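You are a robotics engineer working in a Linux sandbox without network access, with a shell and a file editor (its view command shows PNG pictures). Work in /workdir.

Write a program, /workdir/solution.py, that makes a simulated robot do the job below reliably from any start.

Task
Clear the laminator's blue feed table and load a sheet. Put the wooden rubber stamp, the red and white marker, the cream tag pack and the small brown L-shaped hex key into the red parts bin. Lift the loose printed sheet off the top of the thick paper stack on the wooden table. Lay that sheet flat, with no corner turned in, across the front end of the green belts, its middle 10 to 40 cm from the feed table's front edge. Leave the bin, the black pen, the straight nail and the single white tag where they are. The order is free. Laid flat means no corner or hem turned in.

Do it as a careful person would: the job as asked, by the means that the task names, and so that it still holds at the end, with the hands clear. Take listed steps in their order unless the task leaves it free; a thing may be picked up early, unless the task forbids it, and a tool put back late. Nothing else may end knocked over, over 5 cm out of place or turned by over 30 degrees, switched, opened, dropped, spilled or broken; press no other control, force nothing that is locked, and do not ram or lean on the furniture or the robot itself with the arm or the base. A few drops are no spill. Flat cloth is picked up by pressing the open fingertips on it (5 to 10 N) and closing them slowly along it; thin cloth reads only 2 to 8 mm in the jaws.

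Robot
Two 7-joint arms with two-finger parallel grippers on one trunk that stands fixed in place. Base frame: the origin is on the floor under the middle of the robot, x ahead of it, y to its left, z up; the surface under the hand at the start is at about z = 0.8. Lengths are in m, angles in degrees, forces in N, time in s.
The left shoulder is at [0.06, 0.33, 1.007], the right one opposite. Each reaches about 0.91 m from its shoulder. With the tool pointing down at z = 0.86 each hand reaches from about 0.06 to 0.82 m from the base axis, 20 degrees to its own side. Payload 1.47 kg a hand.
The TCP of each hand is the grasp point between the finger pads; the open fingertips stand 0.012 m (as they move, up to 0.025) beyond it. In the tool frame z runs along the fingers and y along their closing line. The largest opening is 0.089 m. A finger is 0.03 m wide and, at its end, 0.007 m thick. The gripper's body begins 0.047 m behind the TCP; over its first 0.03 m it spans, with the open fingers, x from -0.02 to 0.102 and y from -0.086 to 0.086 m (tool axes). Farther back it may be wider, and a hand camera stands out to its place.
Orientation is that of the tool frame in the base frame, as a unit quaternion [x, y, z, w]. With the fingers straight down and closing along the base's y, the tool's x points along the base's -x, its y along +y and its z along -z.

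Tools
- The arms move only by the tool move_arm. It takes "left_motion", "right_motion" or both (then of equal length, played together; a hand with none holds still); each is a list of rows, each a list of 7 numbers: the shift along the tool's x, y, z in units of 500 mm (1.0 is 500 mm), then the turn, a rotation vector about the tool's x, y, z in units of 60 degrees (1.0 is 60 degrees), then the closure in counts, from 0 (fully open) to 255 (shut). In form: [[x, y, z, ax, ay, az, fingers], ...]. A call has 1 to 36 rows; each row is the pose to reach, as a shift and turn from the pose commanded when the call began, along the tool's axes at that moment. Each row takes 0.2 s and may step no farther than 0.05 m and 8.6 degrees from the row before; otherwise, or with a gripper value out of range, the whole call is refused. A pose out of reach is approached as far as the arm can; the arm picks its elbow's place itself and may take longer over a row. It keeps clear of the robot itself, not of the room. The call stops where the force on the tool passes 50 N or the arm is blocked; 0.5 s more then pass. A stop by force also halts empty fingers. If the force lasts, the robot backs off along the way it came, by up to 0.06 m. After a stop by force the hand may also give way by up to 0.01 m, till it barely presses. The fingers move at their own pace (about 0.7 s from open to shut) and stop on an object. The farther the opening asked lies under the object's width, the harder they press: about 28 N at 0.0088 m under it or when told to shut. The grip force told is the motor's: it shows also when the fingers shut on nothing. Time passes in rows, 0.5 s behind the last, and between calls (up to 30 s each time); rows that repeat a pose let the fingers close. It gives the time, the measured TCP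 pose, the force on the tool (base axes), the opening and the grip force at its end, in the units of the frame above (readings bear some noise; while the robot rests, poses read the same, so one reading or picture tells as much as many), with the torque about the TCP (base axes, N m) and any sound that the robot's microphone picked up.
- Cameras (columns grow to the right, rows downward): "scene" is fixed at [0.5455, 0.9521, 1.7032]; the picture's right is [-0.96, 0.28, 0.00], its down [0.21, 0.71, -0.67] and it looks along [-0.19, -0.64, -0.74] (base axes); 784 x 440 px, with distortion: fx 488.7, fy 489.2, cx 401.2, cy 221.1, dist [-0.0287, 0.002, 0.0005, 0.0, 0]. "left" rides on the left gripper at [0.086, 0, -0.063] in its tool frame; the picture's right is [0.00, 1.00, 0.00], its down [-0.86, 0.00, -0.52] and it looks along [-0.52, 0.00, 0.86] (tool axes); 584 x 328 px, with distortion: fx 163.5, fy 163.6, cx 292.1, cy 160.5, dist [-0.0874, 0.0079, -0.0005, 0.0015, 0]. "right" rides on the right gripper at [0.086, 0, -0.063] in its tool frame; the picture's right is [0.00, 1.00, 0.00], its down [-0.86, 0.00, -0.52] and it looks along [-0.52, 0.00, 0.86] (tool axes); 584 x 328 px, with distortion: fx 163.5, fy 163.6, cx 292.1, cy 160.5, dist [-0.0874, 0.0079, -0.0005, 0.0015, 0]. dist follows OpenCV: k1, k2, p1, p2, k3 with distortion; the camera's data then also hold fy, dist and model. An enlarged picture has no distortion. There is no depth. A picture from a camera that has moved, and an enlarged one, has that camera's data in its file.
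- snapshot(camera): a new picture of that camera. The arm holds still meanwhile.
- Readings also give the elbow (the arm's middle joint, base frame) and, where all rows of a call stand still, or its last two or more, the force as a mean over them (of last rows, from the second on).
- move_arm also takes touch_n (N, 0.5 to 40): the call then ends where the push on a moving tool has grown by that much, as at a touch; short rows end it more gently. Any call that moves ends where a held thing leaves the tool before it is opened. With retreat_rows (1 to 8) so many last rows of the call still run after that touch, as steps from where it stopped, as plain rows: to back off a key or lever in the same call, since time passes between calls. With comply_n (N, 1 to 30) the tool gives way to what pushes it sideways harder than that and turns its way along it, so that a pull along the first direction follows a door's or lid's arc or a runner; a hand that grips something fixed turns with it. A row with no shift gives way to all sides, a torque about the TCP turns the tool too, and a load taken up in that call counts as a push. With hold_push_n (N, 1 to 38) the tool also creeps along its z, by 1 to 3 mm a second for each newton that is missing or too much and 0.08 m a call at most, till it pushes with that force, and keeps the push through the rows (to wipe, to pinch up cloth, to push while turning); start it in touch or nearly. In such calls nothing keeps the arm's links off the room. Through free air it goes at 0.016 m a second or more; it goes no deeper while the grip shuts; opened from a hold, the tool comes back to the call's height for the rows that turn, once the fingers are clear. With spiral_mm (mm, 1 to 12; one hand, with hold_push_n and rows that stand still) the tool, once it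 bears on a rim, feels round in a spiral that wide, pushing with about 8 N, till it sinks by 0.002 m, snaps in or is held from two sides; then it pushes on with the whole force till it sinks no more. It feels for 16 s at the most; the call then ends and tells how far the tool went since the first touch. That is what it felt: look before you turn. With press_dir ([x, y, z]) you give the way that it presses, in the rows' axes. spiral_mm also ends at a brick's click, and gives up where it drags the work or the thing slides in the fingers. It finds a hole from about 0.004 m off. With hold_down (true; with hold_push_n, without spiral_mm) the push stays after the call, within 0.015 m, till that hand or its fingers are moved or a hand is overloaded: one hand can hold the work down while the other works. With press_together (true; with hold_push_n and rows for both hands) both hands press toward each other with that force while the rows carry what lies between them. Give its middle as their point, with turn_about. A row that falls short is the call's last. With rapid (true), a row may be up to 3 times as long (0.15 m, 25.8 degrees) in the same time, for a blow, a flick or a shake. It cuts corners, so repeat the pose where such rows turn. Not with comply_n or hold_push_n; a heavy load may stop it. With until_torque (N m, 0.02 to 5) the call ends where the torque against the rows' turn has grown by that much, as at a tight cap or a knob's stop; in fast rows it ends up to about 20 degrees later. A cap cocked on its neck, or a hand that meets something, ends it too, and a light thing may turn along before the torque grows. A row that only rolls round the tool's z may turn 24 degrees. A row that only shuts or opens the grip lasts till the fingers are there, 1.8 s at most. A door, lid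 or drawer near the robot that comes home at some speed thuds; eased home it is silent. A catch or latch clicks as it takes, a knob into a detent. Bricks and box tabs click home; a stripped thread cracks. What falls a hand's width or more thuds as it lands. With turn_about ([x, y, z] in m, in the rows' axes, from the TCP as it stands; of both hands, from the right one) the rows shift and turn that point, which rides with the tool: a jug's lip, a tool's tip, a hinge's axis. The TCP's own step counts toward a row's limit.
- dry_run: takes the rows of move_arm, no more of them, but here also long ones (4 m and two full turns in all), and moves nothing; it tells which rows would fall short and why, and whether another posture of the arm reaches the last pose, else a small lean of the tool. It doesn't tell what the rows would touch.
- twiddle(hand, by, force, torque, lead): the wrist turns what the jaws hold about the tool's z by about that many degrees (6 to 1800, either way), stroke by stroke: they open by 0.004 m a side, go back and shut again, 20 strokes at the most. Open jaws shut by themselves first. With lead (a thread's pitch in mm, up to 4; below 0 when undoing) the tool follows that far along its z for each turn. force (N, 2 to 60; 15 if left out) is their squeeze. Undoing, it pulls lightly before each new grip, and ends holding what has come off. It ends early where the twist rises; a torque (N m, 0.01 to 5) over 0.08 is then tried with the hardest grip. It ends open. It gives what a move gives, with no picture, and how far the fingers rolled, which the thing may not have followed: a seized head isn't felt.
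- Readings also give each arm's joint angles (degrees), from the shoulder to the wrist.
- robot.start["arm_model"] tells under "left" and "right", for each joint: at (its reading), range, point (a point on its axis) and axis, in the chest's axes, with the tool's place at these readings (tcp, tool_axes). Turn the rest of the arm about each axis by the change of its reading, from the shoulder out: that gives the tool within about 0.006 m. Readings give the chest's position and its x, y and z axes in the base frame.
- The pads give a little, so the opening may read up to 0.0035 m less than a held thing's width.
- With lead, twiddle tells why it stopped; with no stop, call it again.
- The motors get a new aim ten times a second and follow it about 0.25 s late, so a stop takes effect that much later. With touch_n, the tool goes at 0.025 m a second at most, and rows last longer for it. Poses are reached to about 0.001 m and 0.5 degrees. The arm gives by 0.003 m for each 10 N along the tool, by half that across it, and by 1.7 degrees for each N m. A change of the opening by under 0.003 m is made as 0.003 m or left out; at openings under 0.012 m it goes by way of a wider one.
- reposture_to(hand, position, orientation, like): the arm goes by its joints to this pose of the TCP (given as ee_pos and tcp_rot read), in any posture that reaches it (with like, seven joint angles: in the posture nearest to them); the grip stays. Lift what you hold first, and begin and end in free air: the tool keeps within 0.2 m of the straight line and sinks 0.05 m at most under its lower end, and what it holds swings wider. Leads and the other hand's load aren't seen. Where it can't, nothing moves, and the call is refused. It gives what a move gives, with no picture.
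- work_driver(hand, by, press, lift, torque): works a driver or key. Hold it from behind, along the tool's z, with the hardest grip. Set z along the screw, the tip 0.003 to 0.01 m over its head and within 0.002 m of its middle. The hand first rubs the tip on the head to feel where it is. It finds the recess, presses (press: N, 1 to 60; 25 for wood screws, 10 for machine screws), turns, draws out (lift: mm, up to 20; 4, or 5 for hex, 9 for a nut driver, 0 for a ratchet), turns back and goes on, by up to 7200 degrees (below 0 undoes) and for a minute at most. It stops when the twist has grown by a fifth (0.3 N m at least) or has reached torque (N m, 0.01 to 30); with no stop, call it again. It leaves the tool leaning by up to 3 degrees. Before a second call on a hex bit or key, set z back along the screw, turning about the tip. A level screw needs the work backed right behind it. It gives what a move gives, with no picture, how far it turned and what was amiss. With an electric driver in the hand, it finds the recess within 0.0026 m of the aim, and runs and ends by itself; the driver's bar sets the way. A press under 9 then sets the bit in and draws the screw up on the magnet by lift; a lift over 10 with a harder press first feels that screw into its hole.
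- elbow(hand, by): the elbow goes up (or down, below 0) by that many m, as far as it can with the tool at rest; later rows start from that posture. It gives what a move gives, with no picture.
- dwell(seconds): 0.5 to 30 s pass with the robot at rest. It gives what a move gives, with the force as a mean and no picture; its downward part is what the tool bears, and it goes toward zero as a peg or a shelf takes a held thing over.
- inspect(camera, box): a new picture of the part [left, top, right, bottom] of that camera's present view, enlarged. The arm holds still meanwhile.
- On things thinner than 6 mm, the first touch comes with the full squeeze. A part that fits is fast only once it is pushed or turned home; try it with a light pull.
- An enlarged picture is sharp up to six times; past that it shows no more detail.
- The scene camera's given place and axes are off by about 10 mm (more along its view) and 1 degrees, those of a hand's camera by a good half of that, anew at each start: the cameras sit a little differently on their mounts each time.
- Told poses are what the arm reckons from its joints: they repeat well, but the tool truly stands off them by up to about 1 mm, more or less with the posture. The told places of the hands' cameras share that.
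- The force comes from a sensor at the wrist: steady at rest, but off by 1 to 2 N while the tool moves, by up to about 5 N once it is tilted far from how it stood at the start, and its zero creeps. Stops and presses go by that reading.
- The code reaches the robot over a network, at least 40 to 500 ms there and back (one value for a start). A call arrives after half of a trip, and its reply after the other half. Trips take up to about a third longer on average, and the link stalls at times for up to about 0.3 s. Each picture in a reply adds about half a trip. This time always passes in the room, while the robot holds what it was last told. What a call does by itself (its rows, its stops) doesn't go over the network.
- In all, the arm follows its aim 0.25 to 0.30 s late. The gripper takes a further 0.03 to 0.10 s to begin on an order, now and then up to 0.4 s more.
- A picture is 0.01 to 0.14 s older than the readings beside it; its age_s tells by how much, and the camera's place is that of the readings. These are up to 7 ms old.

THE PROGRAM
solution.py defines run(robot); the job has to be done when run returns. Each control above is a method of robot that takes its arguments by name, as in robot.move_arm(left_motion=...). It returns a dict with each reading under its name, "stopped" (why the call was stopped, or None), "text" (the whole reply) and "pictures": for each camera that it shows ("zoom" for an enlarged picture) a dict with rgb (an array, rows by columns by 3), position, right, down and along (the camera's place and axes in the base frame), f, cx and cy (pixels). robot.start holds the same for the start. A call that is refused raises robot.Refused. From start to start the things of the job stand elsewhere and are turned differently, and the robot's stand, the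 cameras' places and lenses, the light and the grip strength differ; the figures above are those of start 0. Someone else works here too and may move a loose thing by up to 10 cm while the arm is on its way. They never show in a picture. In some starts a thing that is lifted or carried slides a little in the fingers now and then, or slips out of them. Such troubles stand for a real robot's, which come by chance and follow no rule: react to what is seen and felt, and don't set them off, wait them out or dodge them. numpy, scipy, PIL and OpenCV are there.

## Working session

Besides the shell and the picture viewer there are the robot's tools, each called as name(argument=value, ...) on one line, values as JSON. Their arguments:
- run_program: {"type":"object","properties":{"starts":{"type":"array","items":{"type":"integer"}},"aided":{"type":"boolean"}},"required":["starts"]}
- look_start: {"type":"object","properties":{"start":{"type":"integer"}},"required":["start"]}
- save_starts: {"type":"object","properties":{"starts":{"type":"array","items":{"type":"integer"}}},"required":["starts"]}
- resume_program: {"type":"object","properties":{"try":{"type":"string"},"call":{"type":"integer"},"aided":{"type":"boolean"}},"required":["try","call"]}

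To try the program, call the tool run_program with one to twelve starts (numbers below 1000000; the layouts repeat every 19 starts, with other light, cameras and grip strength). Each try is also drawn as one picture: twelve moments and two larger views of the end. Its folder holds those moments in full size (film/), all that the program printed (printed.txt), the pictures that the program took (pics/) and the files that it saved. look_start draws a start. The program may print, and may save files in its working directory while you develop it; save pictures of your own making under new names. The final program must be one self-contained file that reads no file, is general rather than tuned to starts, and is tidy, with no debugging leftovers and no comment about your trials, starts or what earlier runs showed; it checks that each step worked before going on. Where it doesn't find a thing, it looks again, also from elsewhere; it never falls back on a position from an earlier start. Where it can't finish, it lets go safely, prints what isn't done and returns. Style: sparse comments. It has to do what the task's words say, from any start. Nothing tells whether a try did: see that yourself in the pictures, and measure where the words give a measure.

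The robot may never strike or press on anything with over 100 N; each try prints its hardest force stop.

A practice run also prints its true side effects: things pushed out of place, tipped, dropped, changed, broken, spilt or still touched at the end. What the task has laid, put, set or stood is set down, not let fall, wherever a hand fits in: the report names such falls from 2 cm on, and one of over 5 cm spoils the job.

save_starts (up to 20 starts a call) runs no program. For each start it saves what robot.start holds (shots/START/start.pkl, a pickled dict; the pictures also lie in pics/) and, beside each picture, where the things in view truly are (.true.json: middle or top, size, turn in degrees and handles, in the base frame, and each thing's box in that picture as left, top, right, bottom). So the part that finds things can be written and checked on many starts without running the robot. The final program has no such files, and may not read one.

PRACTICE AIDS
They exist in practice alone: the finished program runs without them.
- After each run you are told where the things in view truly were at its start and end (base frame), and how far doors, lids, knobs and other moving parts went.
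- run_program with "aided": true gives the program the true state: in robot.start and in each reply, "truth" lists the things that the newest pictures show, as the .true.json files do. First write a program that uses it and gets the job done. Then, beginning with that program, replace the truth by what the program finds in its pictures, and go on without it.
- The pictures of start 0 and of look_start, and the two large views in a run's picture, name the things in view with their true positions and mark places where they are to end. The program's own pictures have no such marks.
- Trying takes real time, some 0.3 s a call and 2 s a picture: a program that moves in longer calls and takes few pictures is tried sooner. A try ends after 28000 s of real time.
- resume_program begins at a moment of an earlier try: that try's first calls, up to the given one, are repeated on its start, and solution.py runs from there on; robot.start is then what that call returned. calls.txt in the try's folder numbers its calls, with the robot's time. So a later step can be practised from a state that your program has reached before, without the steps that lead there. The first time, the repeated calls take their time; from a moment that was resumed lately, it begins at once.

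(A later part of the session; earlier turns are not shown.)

```bash
cd /workdir; cat > summ.py <<'E'
import json,pickle,sys,numpy as np
for i in map(int,sys.argv[1:]):
    s=pickle.load(open(f'shots/{i}/start.pkl','rb'))
    th={}
    for c in ['scene','left','right']:
        for t in json.load(open(f'shots/{i}/pics/000_{c}.true.json'))['things']: th[t['name']]=t
    print(i,'L',s['left_ee_pos'],s['left_tcp_rot'],'R',s['right_ee_pos'],s['right_tcp_rot'],'chest',s['chest position'],'cam',s['pictures']['scene']['position'],s['pictures']['scene']['along'], s['pictures']['left']['f'], s['pictures']['left']['rgb'].shape)
    for n,t in sorted(th.items()):
        print('   ',n,{k:v for k,v in t.items() if k not in('name','box','handles','own_corners','lies_open','top_z')})
E
python3 summ.py $(seq 0 18)
python3 -c "
from PIL import Image
for c,n,sc in [('scene',3,1),('left',3,1),('right',3,1)]:
    ims=[Image.open(f'shots/{i}/pics/000_{c}.png') for i in range(19)]
    w,h=ims[0].size
    for k in range(0,19,6):
        M=Image.new('RGB',(w*2,h*3))
        for j,im in enumerate(ims[k:k+6]): M.paste(im,((j%2)*w,(j//2)*h))
        M.save(f'm_{c}_{k}.png')
"
```

```text
0 L [0.3063, 0.2441, 1.283] [0.0, 1.0, 0.0, 0.001] R [0.3857, -0.0698, 1.1943] [0.002, 1.0, 0.001, 0.0] chest [-0.0001, 0.0001, 1.0071] cam [0.5455 0.9521 1.7032] [-0.1856 -0.6419 -0.744 ] 163.5 (328, 584, 3)
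    feed belts {'top': [0.44, 0.115, 0.802], 'size': [0.48, 0.32], 'yaw': -90.0}
    hex key {'centre': [0.545, 0.225, 0.803], 'size': [0.049, 0.049, 0.003], 'yaw': 74.0, 'tilt': 0, 'foot_top_z': [0.801, 0.805]}
    marker pen {'centre': [0.44, -0.02, 0.809], 'size': [0.135, 0.02, 0.018], 'yaw': 0.0, 'tilt': 0, 'foot_top_z': [0.8, 0.818]}
    outsize tag pack {'centre': [0.335, -0.037, 0.819], 'size': [0.092, 0.039, 0.036], 'yaw': -83.0, 'tilt': 0, 'foot_top_z': [0.801, 0.837]}
    parts bin {'centre': [0.73, 0.11, 0.864], 'size': [0.15, 0.235, 0.125], 'yaw': 0.0, 'tilt': 0, 'foot_top_z': [0.802, 0.927]}
    printed sheet {'centre': [0.395, 0.711, 1.048], 'corners': [[0.59, 0.518, 1.048], [0.499, 0.966, 1.048], [0.2, 0.905, 1.048], [0.291, 0.457, 1.048]]}
    rubber stamp {'centre': [0.51, -0.108, 0.84], 'size': [0.062, 0.032, 0.078], 'yaw': -102.0, 'tilt': 0, 'foot_top_z': [0.801, 0.879]}
1 L [0.3009, 0.3522, 1.242] [0.001, 1.0, 0.0, 0.001] R [0.3161, 0.0529, 1.192] [0.0, 1.0, 0.0, 0.0] chest [-0.0, -0.0001, 1.0072] cam [0.997  0.7059 1.7508] [-0.6186 -0.2922 -0.7294] 163.5 (328, 584, 3)
    feed belts {'top': [0.44, 0.215, 0.802], 'size': [0.48, 0.32], 'yaw': -90.0}
    hex key {'centre': [0.587, 0.32, 0.803], 'size': [0.049, 0.049, 0.003], 'yaw': -29.0, 'tilt': 0, 'foot_top_z': [0.801, 0.805]}
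    marker pen {'centre': [0.468, 0.05, 0.809], 'size': [0.135, 0.02, 0.018], 'yaw': 161.0, 'tilt': 0, 'foot_top_z': [0.8, 0.818]}
    outsize tag pack {'centre': [0.322, 0.209, 0.819], 'size': [0.092, 0.039, 0.036], 'yaw': -11.0, 'tilt': 0, 'foot_top_z': [0.801, 0.837]}
    parts bin {'centre': [0.73, 0.21, 0.864], 'size': [0.15, 0.235, 0.125], 'yaw': 0.0, 'tilt': 0, 'foot_top_z': [0.802, 0.927]}
    printed sheet {'centre': [0.395, 0.811, 1.048], 'corners': [[0.59, 0.618, 1.048], [0.499, 1.066, 1.048], [0.2, 1.005, 1.048], [0.291, 0.557, 1.048]]}
    rubber stamp {'centre': [0.5, 0.326, 0.84], 'size': [0.062, 0.032, 0.078], 'yaw': -81.0, 'tilt': 0, 'foot_top_z': [0.801, 0.879]}
2 L [0.3323, 0.3214, 1.1793] [0.001, 1.0, 0.0, 0.0] R [0.3187, -0.0306, 1.2418] [0.001, 1.0, 0.0, 0.0] chest [0.0001, -0.0001, 1.0072] cam [1.2495 0.3707 2.0614] [-0.6087 -0.024  -0.793 ] 163.5 (328, 584, 3)
    blank tag {'centre': [0.487, 0.411, 0.8], 'corners': [[0.539, 0.401, 0.8], [0.53, 0.442, 0.8], [0.434, 0.421, 0.8], [0.443, 0.38, 0.8]]}
    feed belts {'top': [0.44, 0.115, 0.802], 'size': [0.48, 0.32], 'yaw': -90.0}
    guide clamp screw {'centre': [0.5, 0.488, 0.859], 'moves': 'turns', 'axis': [0.0, 0.0, 1.0], 'pivot': [0.5, 0.488, 0.84], 'now': 0.0, 'shut_open': [0.0, 180.0]}
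    hex key {'centre': [0.501, 0.019, 0.803], 'size': [0.049, 0.049, 0.003], 'yaw': 103.0, 'tilt': 0, 'foot_top_z': [0.801, 0.805]}
    marker pen {'centre': [0.403, -0.043, 0.809], 'size': [0.135, 0.02, 0.018], 'yaw': -14.0, 'tilt': 0, 'foot_top_z': [0.8, 0.818]}
    outsize tag pack {'centre': [0.326, 0.111, 0.819], 'size': [0.092, 0.039, 0.036], 'yaw': 101.0, 'tilt': 0, 'foot_top_z': [0.801, 0.837]}
    parts bin {'centre': [0.73, 0.11, 0.864], 'size': [0.15, 0.235, 0.125], 'yaw': 0.0, 'tilt': 0, 'foot_top_z': [0.802, 0.927]}
    pen cap {'centre': [0.551, 0.393, 0.805], 'size': [0.013, 0.01, 0.046], 'yaw': -89.0, 'tilt': 89, 'foot_top_z': [0.8, 0.81]}
    printed sheet {'centre': [0.395, 0.711, 1.048], 'corners': [[0.59, 0.518, 1.048], [0.499, 0.966, 1.048], [0.2, 0.905, 1.048], [0.291, 0.457, 1.048]]}
    printed sheet bundle {'centre': [0.394, 0.741, 1.032], 'size': [0.457, 0.308, 0.023], 'yaw': -79.0, 'tilt': 0, 'foot_top_z': [1.02, 1.043]}
    rubber stamp {'centre': [0.509, 0.171, 0.84], 'size': [0.062, 0.032, 0.078], 'yaw': -124.0, 'tilt': 1, 'foot_top_z': [0.8, 0.88]}
    side guide {'centre': [0.576, 0.397, 0.823], 'moves': 'slides', 'axis': [0.0, 1.0, 0.0], 'now': 0.0, 'shut_open': [0.0, 0.03]}
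3 L [0.3039, 0.247, 1.2529] [0.001, 1.0, 0.0, 0.0] R [0.3203, -0.0108, 1.2208] [0.0, 1.0, 0.001, 0.001] chest [-0.0001, 0.0, 1.007] cam [0.7666 0.8927 1.6976] [-0.3999 -0.6061 -0.6876] 163.5 (328, 584, 3)
    feed belts {'top': [0.44, 0.115, 0.802], 'size': [0.48, 0.32], 'yaw': -90.0}
    hex key {'centre': [0.432, 0.107, 0.803], 'size': [0.049, 0.049, 0.003], 'yaw': -90.0, 'tilt': 0, 'foot_top_z': [0.801, 0.805]}
    marker pen {'centre': [0.44, -0.02, 0.809], 'size': [0.135, 0.02, 0.018], 'yaw': 0.0, 'tilt': 0, 'foot_top_z': [0.8, 0.818]}
    outsize tag pack {'centre': [0.32, 0.17, 0.819], 'size': [0.092, 0.039, 0.036], 'yaw': -90.0, 'tilt': 0, 'foot_top_z': [0.801, 0.837]}
    parts bin {'centre': [0.73, 0.11, 0.864], 'size': [0.15, 0.235, 0.125], 'yaw': 0.0, 'tilt': 0, 'foot_top_z': [0.802, 0.927]}
    printed sheet {'centre': [0.395, 0.711, 1.048], 'corners': [[0.59, 0.518, 1.048], [0.499, 0.966, 1.048], [0.2, 0.905, 1.048], [0.291, 0.457, 1.048]]}
    rubber stamp {'centre': [0.53, 0.07, 0.84], 'size': [0.062, 0.032, 0.078], 'yaw': -90.0, 'tilt': 0, 'foot_top_z': [0.801, 0.879]}
4 L [0.267, 0.2853, 1.2556] [0.003, 1.0, 0.0, 0.002] R [0.3202, 0.0144, 1.1989] [0.0, 1.0, 0.0, 0.0] chest [-0.0, -0.0, 1.007] cam [0.8688 0.9699 1.6357] [-0.4787 -0.6376 -0.6036] 163.5 (328, 584, 3)
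    feed belts {'top': [0.44, 0.165, 0.802], 'size': [0.48, 0.32], 'yaw': -90.0}
    hex key {'centre': [0.417, 0.071, 0.803], 'size': [0.049, 0.049, 0.003], 'yaw': -66.0, 'tilt': 0, 'foot_top_z': [0.801, 0.805]}
    marker pen {'centre': [0.396, -0.002, 0.809], 'size': [0.135, 0.02, 0.018], 'yaw': -171.0, 'tilt': 0, 'foot_top_z': [0.8, 0.818]}
    outsize tag pack {'centre': [0.524, 0.213, 0.819], 'size': [0.092, 0.039, 0.036], 'yaw': -26.0, 'tilt': 0, 'foot_top_z': [0.801, 0.837]}
    parts bin {'centre': [0.73, 0.16, 0.864], 'size': [0.15, 0.235, 0.125], 'yaw': 0.0, 'tilt': 0, 'foot_top_z': [0.802, 0.927]}
    printed sheet {'centre': [0.395, 0.761, 1.048], 'corners': [[0.59, 0.568, 1.048], [0.499, 1.016, 1.048], [0.2, 0.955, 1.048], [0.291, 0.507, 1.048]]}
    rubber stamp {'centre': [0.563, 0.269, 0.84], 'size': [0.062, 0.032, 0.078], 'yaw': -76.0, 'tilt': 0, 'foot_top_z': [0.801, 0.879]}
5 L [0.3566, 0.4983, 1.2261] [0.0, 1.0, 0.0, 0.0] R [0.3913, 0.0163, 1.1585] [0.0, 1.0, 0.0, 0.0] chest [-0.0001, 0.0001, 1.007] cam [0.9708 0.69   1.7728] [-0.5755 -0.3219 -0.7518] 163.5 (328, 584, 3)
    blank tag {'centre': [0.486, 0.461, 0.8], 'corners': [[0.539, 0.451, 0.8], [0.53, 0.492, 0.8], [0.434, 0.471, 0.8], [0.443, 0.43, 0.8]]}
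    feed belts {'top': [0.44, 0.165, 0.802], 'size': [0.48, 0.32], 'yaw': -90.0}
    front belt roller {'centre': [0.254, 0.166, 0.774], 'moves': 'turns', 'axis': [0.0, 1.0, 0.0], 'pivot': [0.254, 0.17, 0.774], 'now': 0.0, 'shut_open': [0.0, 360.0]}
    guide clamp screw {'centre': [0.5, 0.538, 0.859], 'moves': 'turns', 'axis': [0.0, 0.0, 1.0], 'pivot': [0.5, 0.538, 0.84], 'now': 0.0, 'shut_open': [0.0, 180.0]}
    hex key {'centre': [0.423, 0.274, 0.803], 'size': [0.049, 0.049, 0.003], 'yaw': -165.0, 'tilt': 0, 'foot_top_z': [0.801, 0.805]}
    marker pen {'centre': [0.381, 0.019, 0.809], 'size': [0.135, 0.02, 0.018], 'yaw': -6.0, 'tilt': 0, 'foot_top_z': [0.8, 0.818]}
    outsize tag pack {'centre': [0.367, 0.372, 0.819], 'size': [0.092, 0.039, 0.036], 'yaw': 165.0, 'tilt': 0, 'foot_top_z': [0.801, 0.837]}
    parts bin {'centre': [0.73, 0.16, 0.864], 'size': [0.15, 0.235, 0.125], 'yaw': 0.0, 'tilt': 0, 'foot_top_z': [0.802, 0.927]}
    printed sheet {'centre': [0.395, 0.761, 1.048], 'corners': [[0.59, 0.568, 1.048], [0.499, 1.016, 1.048], [0.2, 0.955, 1.048], [0.291, 0.507, 1.048]]}
    printed sheet bundle {'centre': [0.395, 0.791, 0.941], 'size': [0.457, 0.308, 0.023], 'yaw': -79.0, 'tilt': 0, 'foot_top_z': [0.93, 0.953]}
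    rubber stamp {'centre': [0.502, 0.271, 0.84], 'size': [0.062, 0.032, 0.078], 'yaw': -150.0, 'tilt': 0, 'foot_top_z': [0.801, 0.879]}
6 L [0.3739, 0.5008, 1.2358] [0.0, 1.0, 0.001, 0.001] R [0.3195, 0.0177, 1.2068] [0.001, 1.0, 0.001, 0.0] chest [-0.0, -0.0, 1.0071] cam [ 0.753  -0.5336  1.9561] [-0.2913  0.6181 -0.7302] 163.5 (328, 584, 3)
    feed belts {'top': [0.44, 0.165, 0.802], 'size': [0.48, 0.32], 'yaw': -90.0}
    guide clamp screw {'centre': [0.5, 0.538, 0.859], 'moves': 'turns', 'axis': [0.0, 0.0, 1.0], 'pivot': [0.5, 0.538, 0.84], 'now': 0.0, 'shut_open': [0.0, 180.0]}
    hex key {'centre': [0.432, 0.157, 0.803], 'size': [0.049, 0.049, 0.003], 'yaw': -90.0, 'tilt': 0, 'foot_top_z': [0.801, 0.805]}
    marker pen {'centre': [0.44, 0.03, 0.809], 'size': [0.135, 0.02, 0.018], 'yaw': 0.0, 'tilt': 0, 'foot_top_z': [0.8, 0.818]}
    outsize tag pack {'centre': [0.32, 0.22, 0.819], 'size': [0.092, 0.039, 0.036], 'yaw': -90.0, 'tilt': 0, 'foot_top_z': [0.801, 0.837]}
    parts bin {'centre': [0.73, 0.16, 0.864], 'size': [0.15, 0.235, 0.125], 'yaw': 0.0, 'tilt': 0, 'foot_top_z': [0.802, 0.927]}
    printed sheet {'centre': [0.395, 0.761, 1.048], 'corners': [[0.59, 0.568, 1.048], [0.499, 1.016, 1.048], [0.2, 0.955, 1.048], [0.291, 0.507, 1.048]]}
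    printed sheet bundle {'centre': [0.395, 0.791, 0.941], 'size': [0.457, 0.308, 0.023], 'yaw': -79.0, 'tilt': 0, 'foot_top_z': [0.93, 0.953]}
    rubber stamp {'centre': [0.53, 0.12, 0.84], 'size': [0.062, 0.032, 0.078], 'yaw': -90.0, 'tilt': 0, 'foot_top_z': [0.801, 0.879]}
7 L [0.2611, 0.2916, 1.2563] [0.0, 1.0, 0.0, 0.0] R [0.319, 0.0292, 1.1587] [0.001, 1.0, 0.0, 0.0] chest [-0.0, 0.0, 1.0069] cam [ 0.6249 -0.4509  1.638 ] [-0.2325  0.6981 -0.6772] 163.5 (328, 584, 3)
    feed belts {'top': [0.44, 0.115, 0.802], 'size': [0.48, 0.32], 'yaw': -90.0}
    front belt roller {'centre': [0.254, 0.116, 0.774], 'moves': 'turns', 'axis': [0.0, 1.0, 0.0], 'pivot': [0.254, 0.12, 0.774], 'now': 0.0, 'shut_open': [0.0, 360.0]}
    hex key {'centre': [0.362, 0.023, 0.803], 'size': [0.049, 0.049, 0.003], 'yaw': 131.0, 'tilt': 0, 'foot_top_z': [0.801, 0.805]}
    marker pen {'centre': [0.447, 0.18, 0.809], 'size': [0.135, 0.02, 0.018], 'yaw': 3.0, 'tilt': 0, 'foot_top_z': [0.8, 0.818]}
    outsize tag pack {'centre': [0.433, 0.321, 0.819], 'size': [0.092, 0.039, 0.036], 'yaw': 9.0, 'tilt': 0, 'foot_top_z': [0.801, 0.837]}
    parts bin {'centre': [0.73, 0.11, 0.864], 'size': [0.15, 0.235, 0.125], 'yaw': 0.0, 'tilt': 0, 'foot_top_z': [0.802, 0.927]}
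    printed sheet {'centre': [0.395, 0.711, 1.048], 'corners': [[0.59, 0.518, 1.048], [0.499, 0.966, 1.048], [0.2, 0.905, 1.048], [0.291, 0.457, 1.048]]}
    rubber stamp {'centre': [0.545, 0.161, 0.84], 'size': [0.062, 0.032, 0.078], 'yaw': 123.0, 'tilt': 2, 'foot_top_z': [0.8, 0.88]}
8 L [0.32, 0.3345, 1.2405] [0.0, 1.0, 0.0, 0.0] R [0.3199, -0.0199, 1.2442] [0.0, 1.0, 0.0, 0.001] chest [-0.0, -0.0001, 1.007] cam [0.7156 0.9042 1.7099] [-0.3525 -0.621  -0.7001] 163.5 (328, 584, 3)
    feed belts {'top': [0.44, 0.115, 0.802], 'size': [0.48, 0.32], 'yaw': -90.0}
    guide clamp screw {'centre': [0.5, 0.488, 0.859], 'moves': 'turns', 'axis': [0.0, 0.0, 1.0], 'pivot': [0.5, 0.488, 0.84], 'now': 0.0, 'shut_open': [0.0, 180.0]}
    hex key {'centre': [0.432, 0.107, 0.803], 'size': [0.049, 0.049, 0.003], 'yaw': -90.0, 'tilt': 0, 'foot_top_z': [0.801, 0.805]}
    marker pen {'centre': [0.44, -0.02, 0.809], 'size': [0.135, 0.02, 0.018], 'yaw': 0.0, 'tilt': 0, 'foot_top_z': [0.8, 0.818]}
    outsize tag pack {'centre': [0.32, 0.17, 0.819], 'size': [0.092, 0.039, 0.036], 'yaw': -90.0, 'tilt': 0, 'foot_top_z': [0.801, 0.837]}
    parts bin {'centre': [0.73, 0.11, 0.864], 'size': [0.15, 0.235, 0.125], 'yaw': 0.0, 'tilt': 0, 'foot_top_z': [0.802, 0.927]}
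    printed sheet {'centre': [0.395, 0.711, 1.048], 'corners': [[0.59, 0.518, 1.048], [0.499, 0.966, 1.048], [0.2, 0.905, 1.048], [0.291, 0.457, 1.048]]}
    rubber stamp {'centre': [0.53, 0.07, 0.84], 'size': [0.062, 0.032, 0.078], 'yaw': -90.0, 'tilt': 0, 'foot_top_z': [0.801, 0.879]}
9 L [0.3383, 0.4382, 1.1939] [0.0, 1.0, 0.0, 0.0] R [0.3196, -0.0097, 1.2135] [-0.001, 1.0, -0.002, 0.001] chest [-0.0001, 0.0002, 1.007] cam [1.0102 0.2641 1.7983] [-0.562   0.0933 -0.8219] 163.5 (328, 584, 3)
    blank tag {'centre': [0.487, 0.461, 0.8], 'corners': [[0.539, 0.451, 0.8], [0.53, 0.492, 0.8], [0.434, 0.471, 0.8], [0.443, 0.43, 0.8]]}
    feed belts {'top': [0.44, 0.165, 0.802], 'size': [0.48, 0.32], 'yaw': -90.0}
    guide clamp screw {'centre': [0.5, 0.538, 0.859], 'moves': 'turns', 'axis': [0.0, 0.0, 1.0], 'pivot': [0.5, 0.538, 0.84], 'now': 0.0, 'shut_open': [0.0, 180.0]}
    hex key {'centre': [0.432, 0.157, 0.803], 'size': [0.049, 0.049, 0.003], 'yaw': -90.0, 'tilt': 0, 'foot_top_z': [0.801, 0.805]}
    marker pen {'centre': [0.44, 0.03, 0.809], 'size': [0.135, 0.02, 0.018], 'yaw': 0.0, 'tilt': 0, 'foot_top_z': [0.8, 0.818]}
    outsize tag pack {'centre': [0.32, 0.22, 0.819], 'size': [0.092, 0.039, 0.036], 'yaw': -90.0, 'tilt': 0, 'foot_top_z': [0.801, 0.837]}
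    parts bin {'centre': [0.73, 0.16, 0.864], 'size': [0.15, 0.235, 0.125], 'yaw': 0.0, 'tilt': 0, 'foot_top_z': [0.802, 0.927]}
    pen cap {'centre': [0.551, 0.443, 0.805], 'size': [0.013, 0.01, 0.046], 'yaw': -89.0, 'tilt': 89, 'foot_top_z': [0.8, 0.81]}
    printed sheet {'centre': [0.395, 0.761, 1.048], 'corners': [[0.59, 0.568, 1.048], [0.499, 1.016, 1.048], [0.2, 0.955, 1.048], [0.291, 0.507, 1.048]]}
    printed sheet bundle {'centre': [0.395, 0.791, 0.941], 'size': [0.457, 0.308, 0.023], 'yaw': -79.0, 'tilt': 0, 'foot_top_z': [0.93, 0.953]}
    rubber stamp {'centre': [0.53, 0.12, 0.84], 'size': [0.062, 0.032, 0.078], 'yaw': -90.0, 'tilt': 0, 'foot_top_z': [0.801, 0.879]}
    side guide {'centre': [0.576, 0.447, 0.823], 'moves': 'slides', 'axis': [0.0, 1.0, 0.0], 'now': 0.0, 'shut_open': [0.0, 0.03]}
10 L [0.3015, 0.3902, 1.2541] [0.0, 1.0, 0.001, 0.001] R [0.3206, 0.0101, 1.1967] [0.0, 1.0, 0.0, 0.0] chest [0.0, 0.0001, 1.007] cam [ 0.9612 -0.1775  1.6505] [-0.5852  0.4103 -0.6994] 163.5 (328, 584, 3)
    feed belts {'top': [0.44, 0.165, 0.802], 'size': [0.48, 0.32], 'yaw': -90.0}
    hex key {'centre': [0.432, 0.158, 0.803], 'size': [0.049, 0.049, 0.003], 'yaw': -90.0, 'tilt': 0, 'foot_top_z': [0.801, 0.805]}
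    marker pen {'centre': [0.44, 0.03, 0.809], 'size': [0.135, 0.02, 0.018], 'yaw': 0.0, 'tilt': 0, 'foot_top_z': [0.8, 0.818]}
    outsize tag pack {'centre': [0.32, 0.22, 0.819], 'size': [0.092, 0.039, 0.036], 'yaw': -90.0, 'tilt': 0, 'foot_top_z': [0.801, 0.837]}
    parts bin {'centre': [0.73, 0.16, 0.864], 'size': [0.15, 0.235, 0.125], 'yaw': 0.0, 'tilt': 0, 'foot_top_z': [0.802, 0.927]}
    printed sheet {'centre': [0.395, 0.761, 1.048], 'corners': [[0.59, 0.568, 1.048], [0.499, 1.016, 1.048], [0.2, 0.955, 1.048], [0.291, 0.507, 1.048]]}
    rubber stamp {'centre': [0.53, 0.12, 0.84], 'size': [0.062, 0.032, 0.078], 'yaw': -90.0, 'tilt': 0, 'foot_top_z': [0.801, 0.879]}
11 L [0.2774, 0.2766, 1.1971] [0.0, 1.0, 0.0, 0.0] R [0.32, 0.0082, 1.2002] [0.0, 1.0, -0.001, 0.0] chest [0.0, 0.0001, 1.0071] cam [0.6282 0.9911 1.6507] [-0.2625 -0.6897 -0.6748] 163.5 (328, 584, 3)
    feed belts {'top': [0.44, 0.115, 0.802], 'size': [0.48, 0.32], 'yaw': -90.0}
    front belt roller {'centre': [0.254, 0.116, 0.774], 'moves': 'turns', 'axis': [0.0, 1.0, 0.0], 'pivot': [0.254, 0.12, 0.774], 'now': 0.0, 'shut_open': [0.0, 360.0]}
    hex key {'centre': [0.432, 0.108, 0.803], 'size': [0.049, 0.049, 0.003], 'yaw': -90.0, 'tilt': 0, 'foot_top_z': [0.801, 0.805]}
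    marker pen {'centre': [0.44, -0.02, 0.809], 'size': [0.135, 0.02, 0.018], 'yaw': 0.0, 'tilt': 0, 'foot_top_z': [0.8, 0.818]}
    outsize tag pack {'centre': [0.32, 0.17, 0.819], 'size': [0.092, 0.039, 0.036], 'yaw': -90.0, 'tilt': 0, 'foot_top_z': [0.801, 0.837]}
    parts bin {'centre': [0.73, 0.11, 0.864], 'size': [0.15, 0.235, 0.125], 'yaw': 0.0, 'tilt': 0, 'foot_top_z': [0.802, 0.927]}
    printed sheet {'centre': [0.395, 0.711, 1.048], 'corners': [[0.59, 0.518, 1.048], [0.499, 0.966, 1.048], [0.2, 0.905, 1.048], [0.291, 0.457, 1.048]]}
    rubber stamp {'centre': [0.53, 0.07, 0.84], 'size': [0.062, 0.032, 0.078], 'yaw': -90.0, 'tilt': 0, 'foot_top_z': [0.801, 0.879]}
12 L [0.3149, 0.2328, 1.2115] [0.0, 1.0, 0.0, 0.0] R [0.3159, -0.0527, 1.2462] [0.0, 1.0, 0.0, 0.0] chest [-0.0, 0.0001, 1.0068] cam [0.8865 0.8029 1.7356] [-0.5174 -0.5249 -0.6759] 163.5 (328, 584, 3)
    feed belts {'top': [0.44, 0.115, 0.802], 'size': [0.48, 0.32], 'yaw': -90.0}
    hex key {'centre': [0.385, -0.059, 0.803], 'size': [0.049, 0.049, 0.003], 'yaw': -31.0, 'tilt': 2, 'foot_top_z': [0.8, 0.805]}
    marker pen {'centre': [0.531, -0.029, 0.809], 'size': [0.135, 0.02, 0.018], 'yaw': 7.0, 'tilt': 0, 'foot_top_z': [0.8, 0.818]}
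    outsize tag pack {'centre': [0.428, 0.187, 0.819], 'size': [0.092, 0.039, 0.036], 'yaw': -124.0, 'tilt': 0, 'foot_top_z': [0.801, 0.837]}
    parts bin {'centre': [0.73, 0.11, 0.864], 'size': [0.15, 0.235, 0.125], 'yaw': 0.0, 'tilt': 0, 'foot_top_z': [0.802, 0.927]}
    printed sheet {'centre': [0.395, 0.711, 1.048], 'corners': [[0.59, 0.518, 1.048], [0.499, 0.966, 1.048], [0.2, 0.905, 1.048], [0.291, 0.457, 1.048]]}
    rubber stamp {'centre': [0.608, 0.113, 0.84], 'size': [0.062, 0.032, 0.078], 'yaw': 77.0, 'tilt': 0, 'foot_top_z': [0.801, 0.879]}
13 L [0.298, 0.2536, 1.1889] [0.0, 1.0, 0.001, -0.001] R [0.3197, -0.0176, 1.2088] [0.0, 1.0, 0.0, 0.0] chest [0.0, 0.0001, 1.007] cam [0.7737 1.0307 1.5234] [-0.366  -0.7828 -0.5033] 163.5 (328, 584, 3)
    feed belts {'top': [0.49, 0.065, 0.802], 'size': [0.48, 0.32], 'yaw': -90.0}
    front belt roller {'centre': [0.304, 0.066, 0.774], 'moves': 'turns', 'axis': [0.0, 1.0, 0.0], 'pivot': [0.304, 0.07, 0.774], 'now': 0.0, 'shut_open': [0.0, 360.0]}
    hex key {'centre': [0.363, 0.067, 0.803], 'size': [0.049, 0.049, 0.003], 'yaw': -172.0, 'tilt': 0, 'foot_top_z': [0.801, 0.805]}
    marker pen {'centre': [0.555, -0.089, 0.809], 'size': [0.135, 0.02, 0.018], 'yaw': -27.0, 'tilt': 0, 'foot_top_z': [0.8, 0.818]}
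    outsize tag pack {'centre': [0.493, 0.125, 0.819], 'size': [0.092, 0.039, 0.036], 'yaw': -165.0, 'tilt': 2, 'foot_top_z': [0.8, 0.838]}
    parts bin {'centre': [0.78, 0.06, 0.864], 'size': [0.15, 0.235, 0.125], 'yaw': 0.0, 'tilt': 0, 'foot_top_z': [0.802, 0.927]}
    printed sheet {'centre': [0.445, 0.661, 1.048], 'corners': [[0.64, 0.468, 1.048], [0.549, 0.916, 1.048], [0.25, 0.855, 1.048], [0.341, 0.407, 1.048]]}
    rubber stamp {'centre': [0.522, 0.218, 0.84], 'size': [0.062, 0.032, 0.078], 'yaw': 151.0, 'tilt': 2, 'foot_top_z': [0.8, 0.88]}
14 L [0.2523, 0.2993, 1.2843] [0.0, 1.0, 0.0, 0.0] R [0.3434, -0.4077, 1.1584] [0.0, 1.0, -0.001, 0.0] chest [0.0, 0.0, 1.007] cam [0.5638 0.9226 1.8236] [-0.1663 -0.5543 -0.8155] 163.5 (328, 584, 3)
    feed belts {'top': [0.44, 0.165, 0.802], 'size': [0.48, 0.32], 'yaw': -90.0}
    hex key {'centre': [0.444, 0.373, 0.803], 'size': [0.049, 0.049, 0.003], 'yaw': -96.0, 'tilt': 0, 'foot_top_z': [0.801, 0.805]}
    marker pen {'centre': [0.548, 0.03, 0.809], 'size': [0.135, 0.02, 0.018], 'yaw': 1.0, 'tilt': 0, 'foot_top_z': [0.8, 0.818]}
    outsize tag pack {'centre': [0.394, 0.22, 0.819], 'size': [0.092, 0.039, 0.036], 'yaw': 22.0, 'tilt': 0, 'foot_top_z': [0.801, 0.837]}
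    parts bin {'centre': [0.73, 0.16, 0.864], 'size': [0.15, 0.235, 0.125], 'yaw': 0.0, 'tilt': 0, 'foot_top_z': [0.802, 0.927]}
    printed sheet {'centre': [0.395, 0.761, 1.048], 'corners': [[0.59, 0.568, 1.048], [0.499, 1.016, 1.048], [0.2, 0.955, 1.048], [0.291, 0.507, 1.048]]}
    rubber stamp {'centre': [0.492, 0.156, 0.84], 'size': [0.062, 0.032, 0.078], 'yaw': 6.0, 'tilt': 0, 'foot_top_z': [0.801, 0.88]}
15 L [0.2663, 0.2864, 1.2526] [0.001, 1.0, -0.001, -0.001] R [0.3189, -0.0314, 1.2086] [0.0, 1.0, 0.0, 0.0] chest [0.0001, -0.0, 1.0068] cam [0.6139 1.0242 1.614 ] [-0.2514 -0.7275 -0.6384] 163.5 (328, 584, 3)
    feed belts {'top': [0.44, 0.115, 0.802], 'size': [0.48, 0.32], 'yaw': -90.0}
    hex key {'centre': [0.432, 0.107, 0.803], 'size': [0.049, 0.049, 0.003], 'yaw': -90.0, 'tilt': 0, 'foot_top_z': [0.801, 0.805]}
    marker pen {'centre': [0.44, -0.02, 0.809], 'size': [0.135, 0.02, 0.018], 'yaw': 0.0, 'tilt': 0, 'foot_top_z': [0.8, 0.818]}
    outsize tag pack {'centre': [0.32, 0.17, 0.819], 'size': [0.092, 0.039, 0.036], 'yaw': -90.0, 'tilt': 0, 'foot_top_z': [0.801, 0.837]}
    parts bin {'centre': [0.73, 0.11, 0.864], 'size': [0.15, 0.235, 0.125], 'yaw': 0.0, 'tilt': 0, 'foot_top_z': [0.802, 0.927]}
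    printed sheet {'centre': [0.395, 0.711, 1.048], 'corners': [[0.59, 0.518, 1.048], [0.499, 0.966, 1.048], [0.2, 0.905, 1.048], [0.291, 0.457, 1.048]]}
    rubber stamp {'centre': [0.53, 0.07, 0.84], 'size': [0.062, 0.032, 0.078], 'yaw': -90.0, 'tilt': 0, 'foot_top_z': [0.801, 0.879]}
16 L [0.3245, 0.3882, 1.286] [0.001, 1.0, -0.001, 0.0] R [0.3192, 0.0302, 1.1589] [0.0, 1.0, 0.0, 0.001] chest [-0.0001, 0.0001, 1.007] cam [0.9994 0.7269 1.696 ] [-0.6359 -0.3852 -0.6688] 163.5 (328, 584, 3)
    feed belts {'top': [0.44, 0.165, 0.802], 'size': [0.48, 0.32], 'yaw': -90.0}
    front belt roller {'centre': [0.254, 0.166, 0.774], 'moves': 'turns', 'axis': [0.0, 1.0, 0.0], 'pivot': [0.254, 0.17, 0.774], 'now': 0.0, 'shut_open': [0.0, 360.0]}
    hex key {'centre': [0.432, 0.158, 0.803], 'size': [0.049, 0.049, 0.003], 'yaw': -90.0, 'tilt': 0, 'foot_top_z': [0.801, 0.805]}
    marker pen {'centre': [0.44, 0.03, 0.809], 'size': [0.135, 0.02, 0.018], 'yaw': 0.0, 'tilt': 0, 'foot_top_z': [0.8, 0.818]}
    outsize tag pack {'centre': [0.32, 0.22, 0.819], 'size': [0.092, 0.039, 0.036], 'yaw': -90.0, 'tilt': 0, 'foot_top_z': [0.801, 0.837]}
    parts bin {'centre': [0.73, 0.16, 0.864], 'size': [0.15, 0.235, 0.125], 'yaw': 0.0, 'tilt': 0, 'foot_top_z': [0.802, 0.927]}
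    printed sheet {'centre': [0.395, 0.761, 1.048], 'corners': [[0.59, 0.568, 1.048], [0.499, 1.016, 1.048], [0.2, 0.955, 1.048], [0.291, 0.507, 1.048]]}
    rubber stamp {'centre': [0.53, 0.12, 0.84], 'size': [0.062, 0.032, 0.078], 'yaw': -90.0, 'tilt': 0, 'foot_top_z': [0.801, 0.879]}
17 L [0.2753, 0.2783, 1.1931] [0.0, 1.0, 0.0, 0.0] R [0.3197, 0.0208, 1.1582] [0.0, 1.0, 0.0, 0.0] chest [0.0, 0.0, 1.007] cam [1.0496 0.2896 1.8064] [-0.5939  0.0473 -0.8032] 163.5 (328, 584, 3)
    feed belts {'top': [0.44, 0.115, 0.802], 'size': [0.48, 0.32], 'yaw': -90.0}
    front belt roller {'centre': [0.254, 0.116, 0.774], 'moves': 'turns', 'axis': [0.0, 1.0, 0.0], 'pivot': [0.254, 0.12, 0.774], 'now': 0.0, 'shut_open': [0.0, 360.0]}
    hex key {'centre': [0.432, 0.016, 0.803], 'size': [0.049, 0.049, 0.003], 'yaw': 179.0, 'tilt': 0, 'foot_top_z': [0.801, 0.805]}
    marker pen {'centre': [0.354, -0.059, 0.809], 'size': [0.135, 0.02, 0.018], 'yaw': 4.0, 'tilt': 0, 'foot_top_z': [0.8, 0.818]}
    outsize tag pack {'centre': [0.47, 0.277, 0.819], 'size': [0.092, 0.039, 0.036], 'yaw': 170.0, 'tilt': 2, 'foot_top_z': [0.8, 0.838]}
    parts bin {'centre': [0.73, 0.11, 0.864], 'size': [0.15, 0.235, 0.125], 'yaw': 0.0, 'tilt': 0, 'foot_top_z': [0.802, 0.927]}
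    printed sheet {'centre': [0.395, 0.711, 1.048], 'corners': [[0.59, 0.518, 1.048], [0.499, 0.966, 1.048], [0.2, 0.905, 1.048], [0.291, 0.457, 1.048]]}
    rubber stamp {'centre': [0.425, 0.182, 0.84], 'size': [0.062, 0.032, 0.078], 'yaw': -6.0, 'tilt': 4, 'foot_top_z': [0.8, 0.88]}
18 L [0.3216, 0.3326, 1.2416] [0.001, 1.0, 0.0, 0.0] R [0.3203, 0.0111, 1.1895] [0.0, 1.0, 0.0, 0.0] chest [-0.0001, -0.0002, 1.007] cam [ 0.6412 -0.2304  1.811 ] [-0.2889  0.4749 -0.8312] 163.5 (328, 584, 3)
    feed belts {'top': [0.44, 0.115, 0.802], 'size': [0.48, 0.32], 'yaw': -90.0}
    front belt roller {'centre': [0.254, 0.116, 0.774], 'moves': 'turns', 'axis': [0.0, 1.0, 0.0], 'pivot': [0.254, 0.12, 0.774], 'now': 0.0, 'shut_open': [0.0, 360.0]}
    guide clamp screw {'centre': [0.5, 0.488, 0.859], 'moves': 'turns', 'axis': [0.0, 0.0, 1.0], 'pivot': [0.5, 0.488, 0.84], 'now': 0.0, 'shut_open': [0.0, 180.0]}
    hex key {'centre': [0.432, 0.108, 0.803], 'size': [0.049, 0.049, 0.003], 'yaw': -90.0, 'tilt': 0, 'foot_top_z': [0.801, 0.805]}
    marker pen {'centre': [0.44, -0.02, 0.809], 'size': [0.135, 0.02, 0.018], 'yaw': 0.0, 'tilt': 0, 'foot_top_z': [0.8, 0.818]}
    outsize tag pack {'centre': [0.32, 0.17, 0.819], 'size': [0.092, 0.039, 0.036], 'yaw': -90.0, 'tilt': 0, 'foot_top_z': [0.801, 0.837]}
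    parts bin {'centre': [0.73, 0.11, 0.864], 'size': [0.15, 0.235, 0.125], 'yaw': 0.0, 'tilt': 0, 'foot_top_z': [0.802, 0.927]}
    printed sheet {'centre': [0.395, 0.711, 1.048], 'corners': [[0.59, 0.518, 1.048], [0.499, 0.966, 1.048], [0.2, 0.905, 1.048], [0.291, 0.457, 1.048]]}
    rubber stamp {'centre': [0.53, 0.07, 0.84], 'size': [0.062, 0.032, 0.078], 'yaw': -90.0, 'tilt': 0, 'foot_top_z': [0.801, 0.879]}
```

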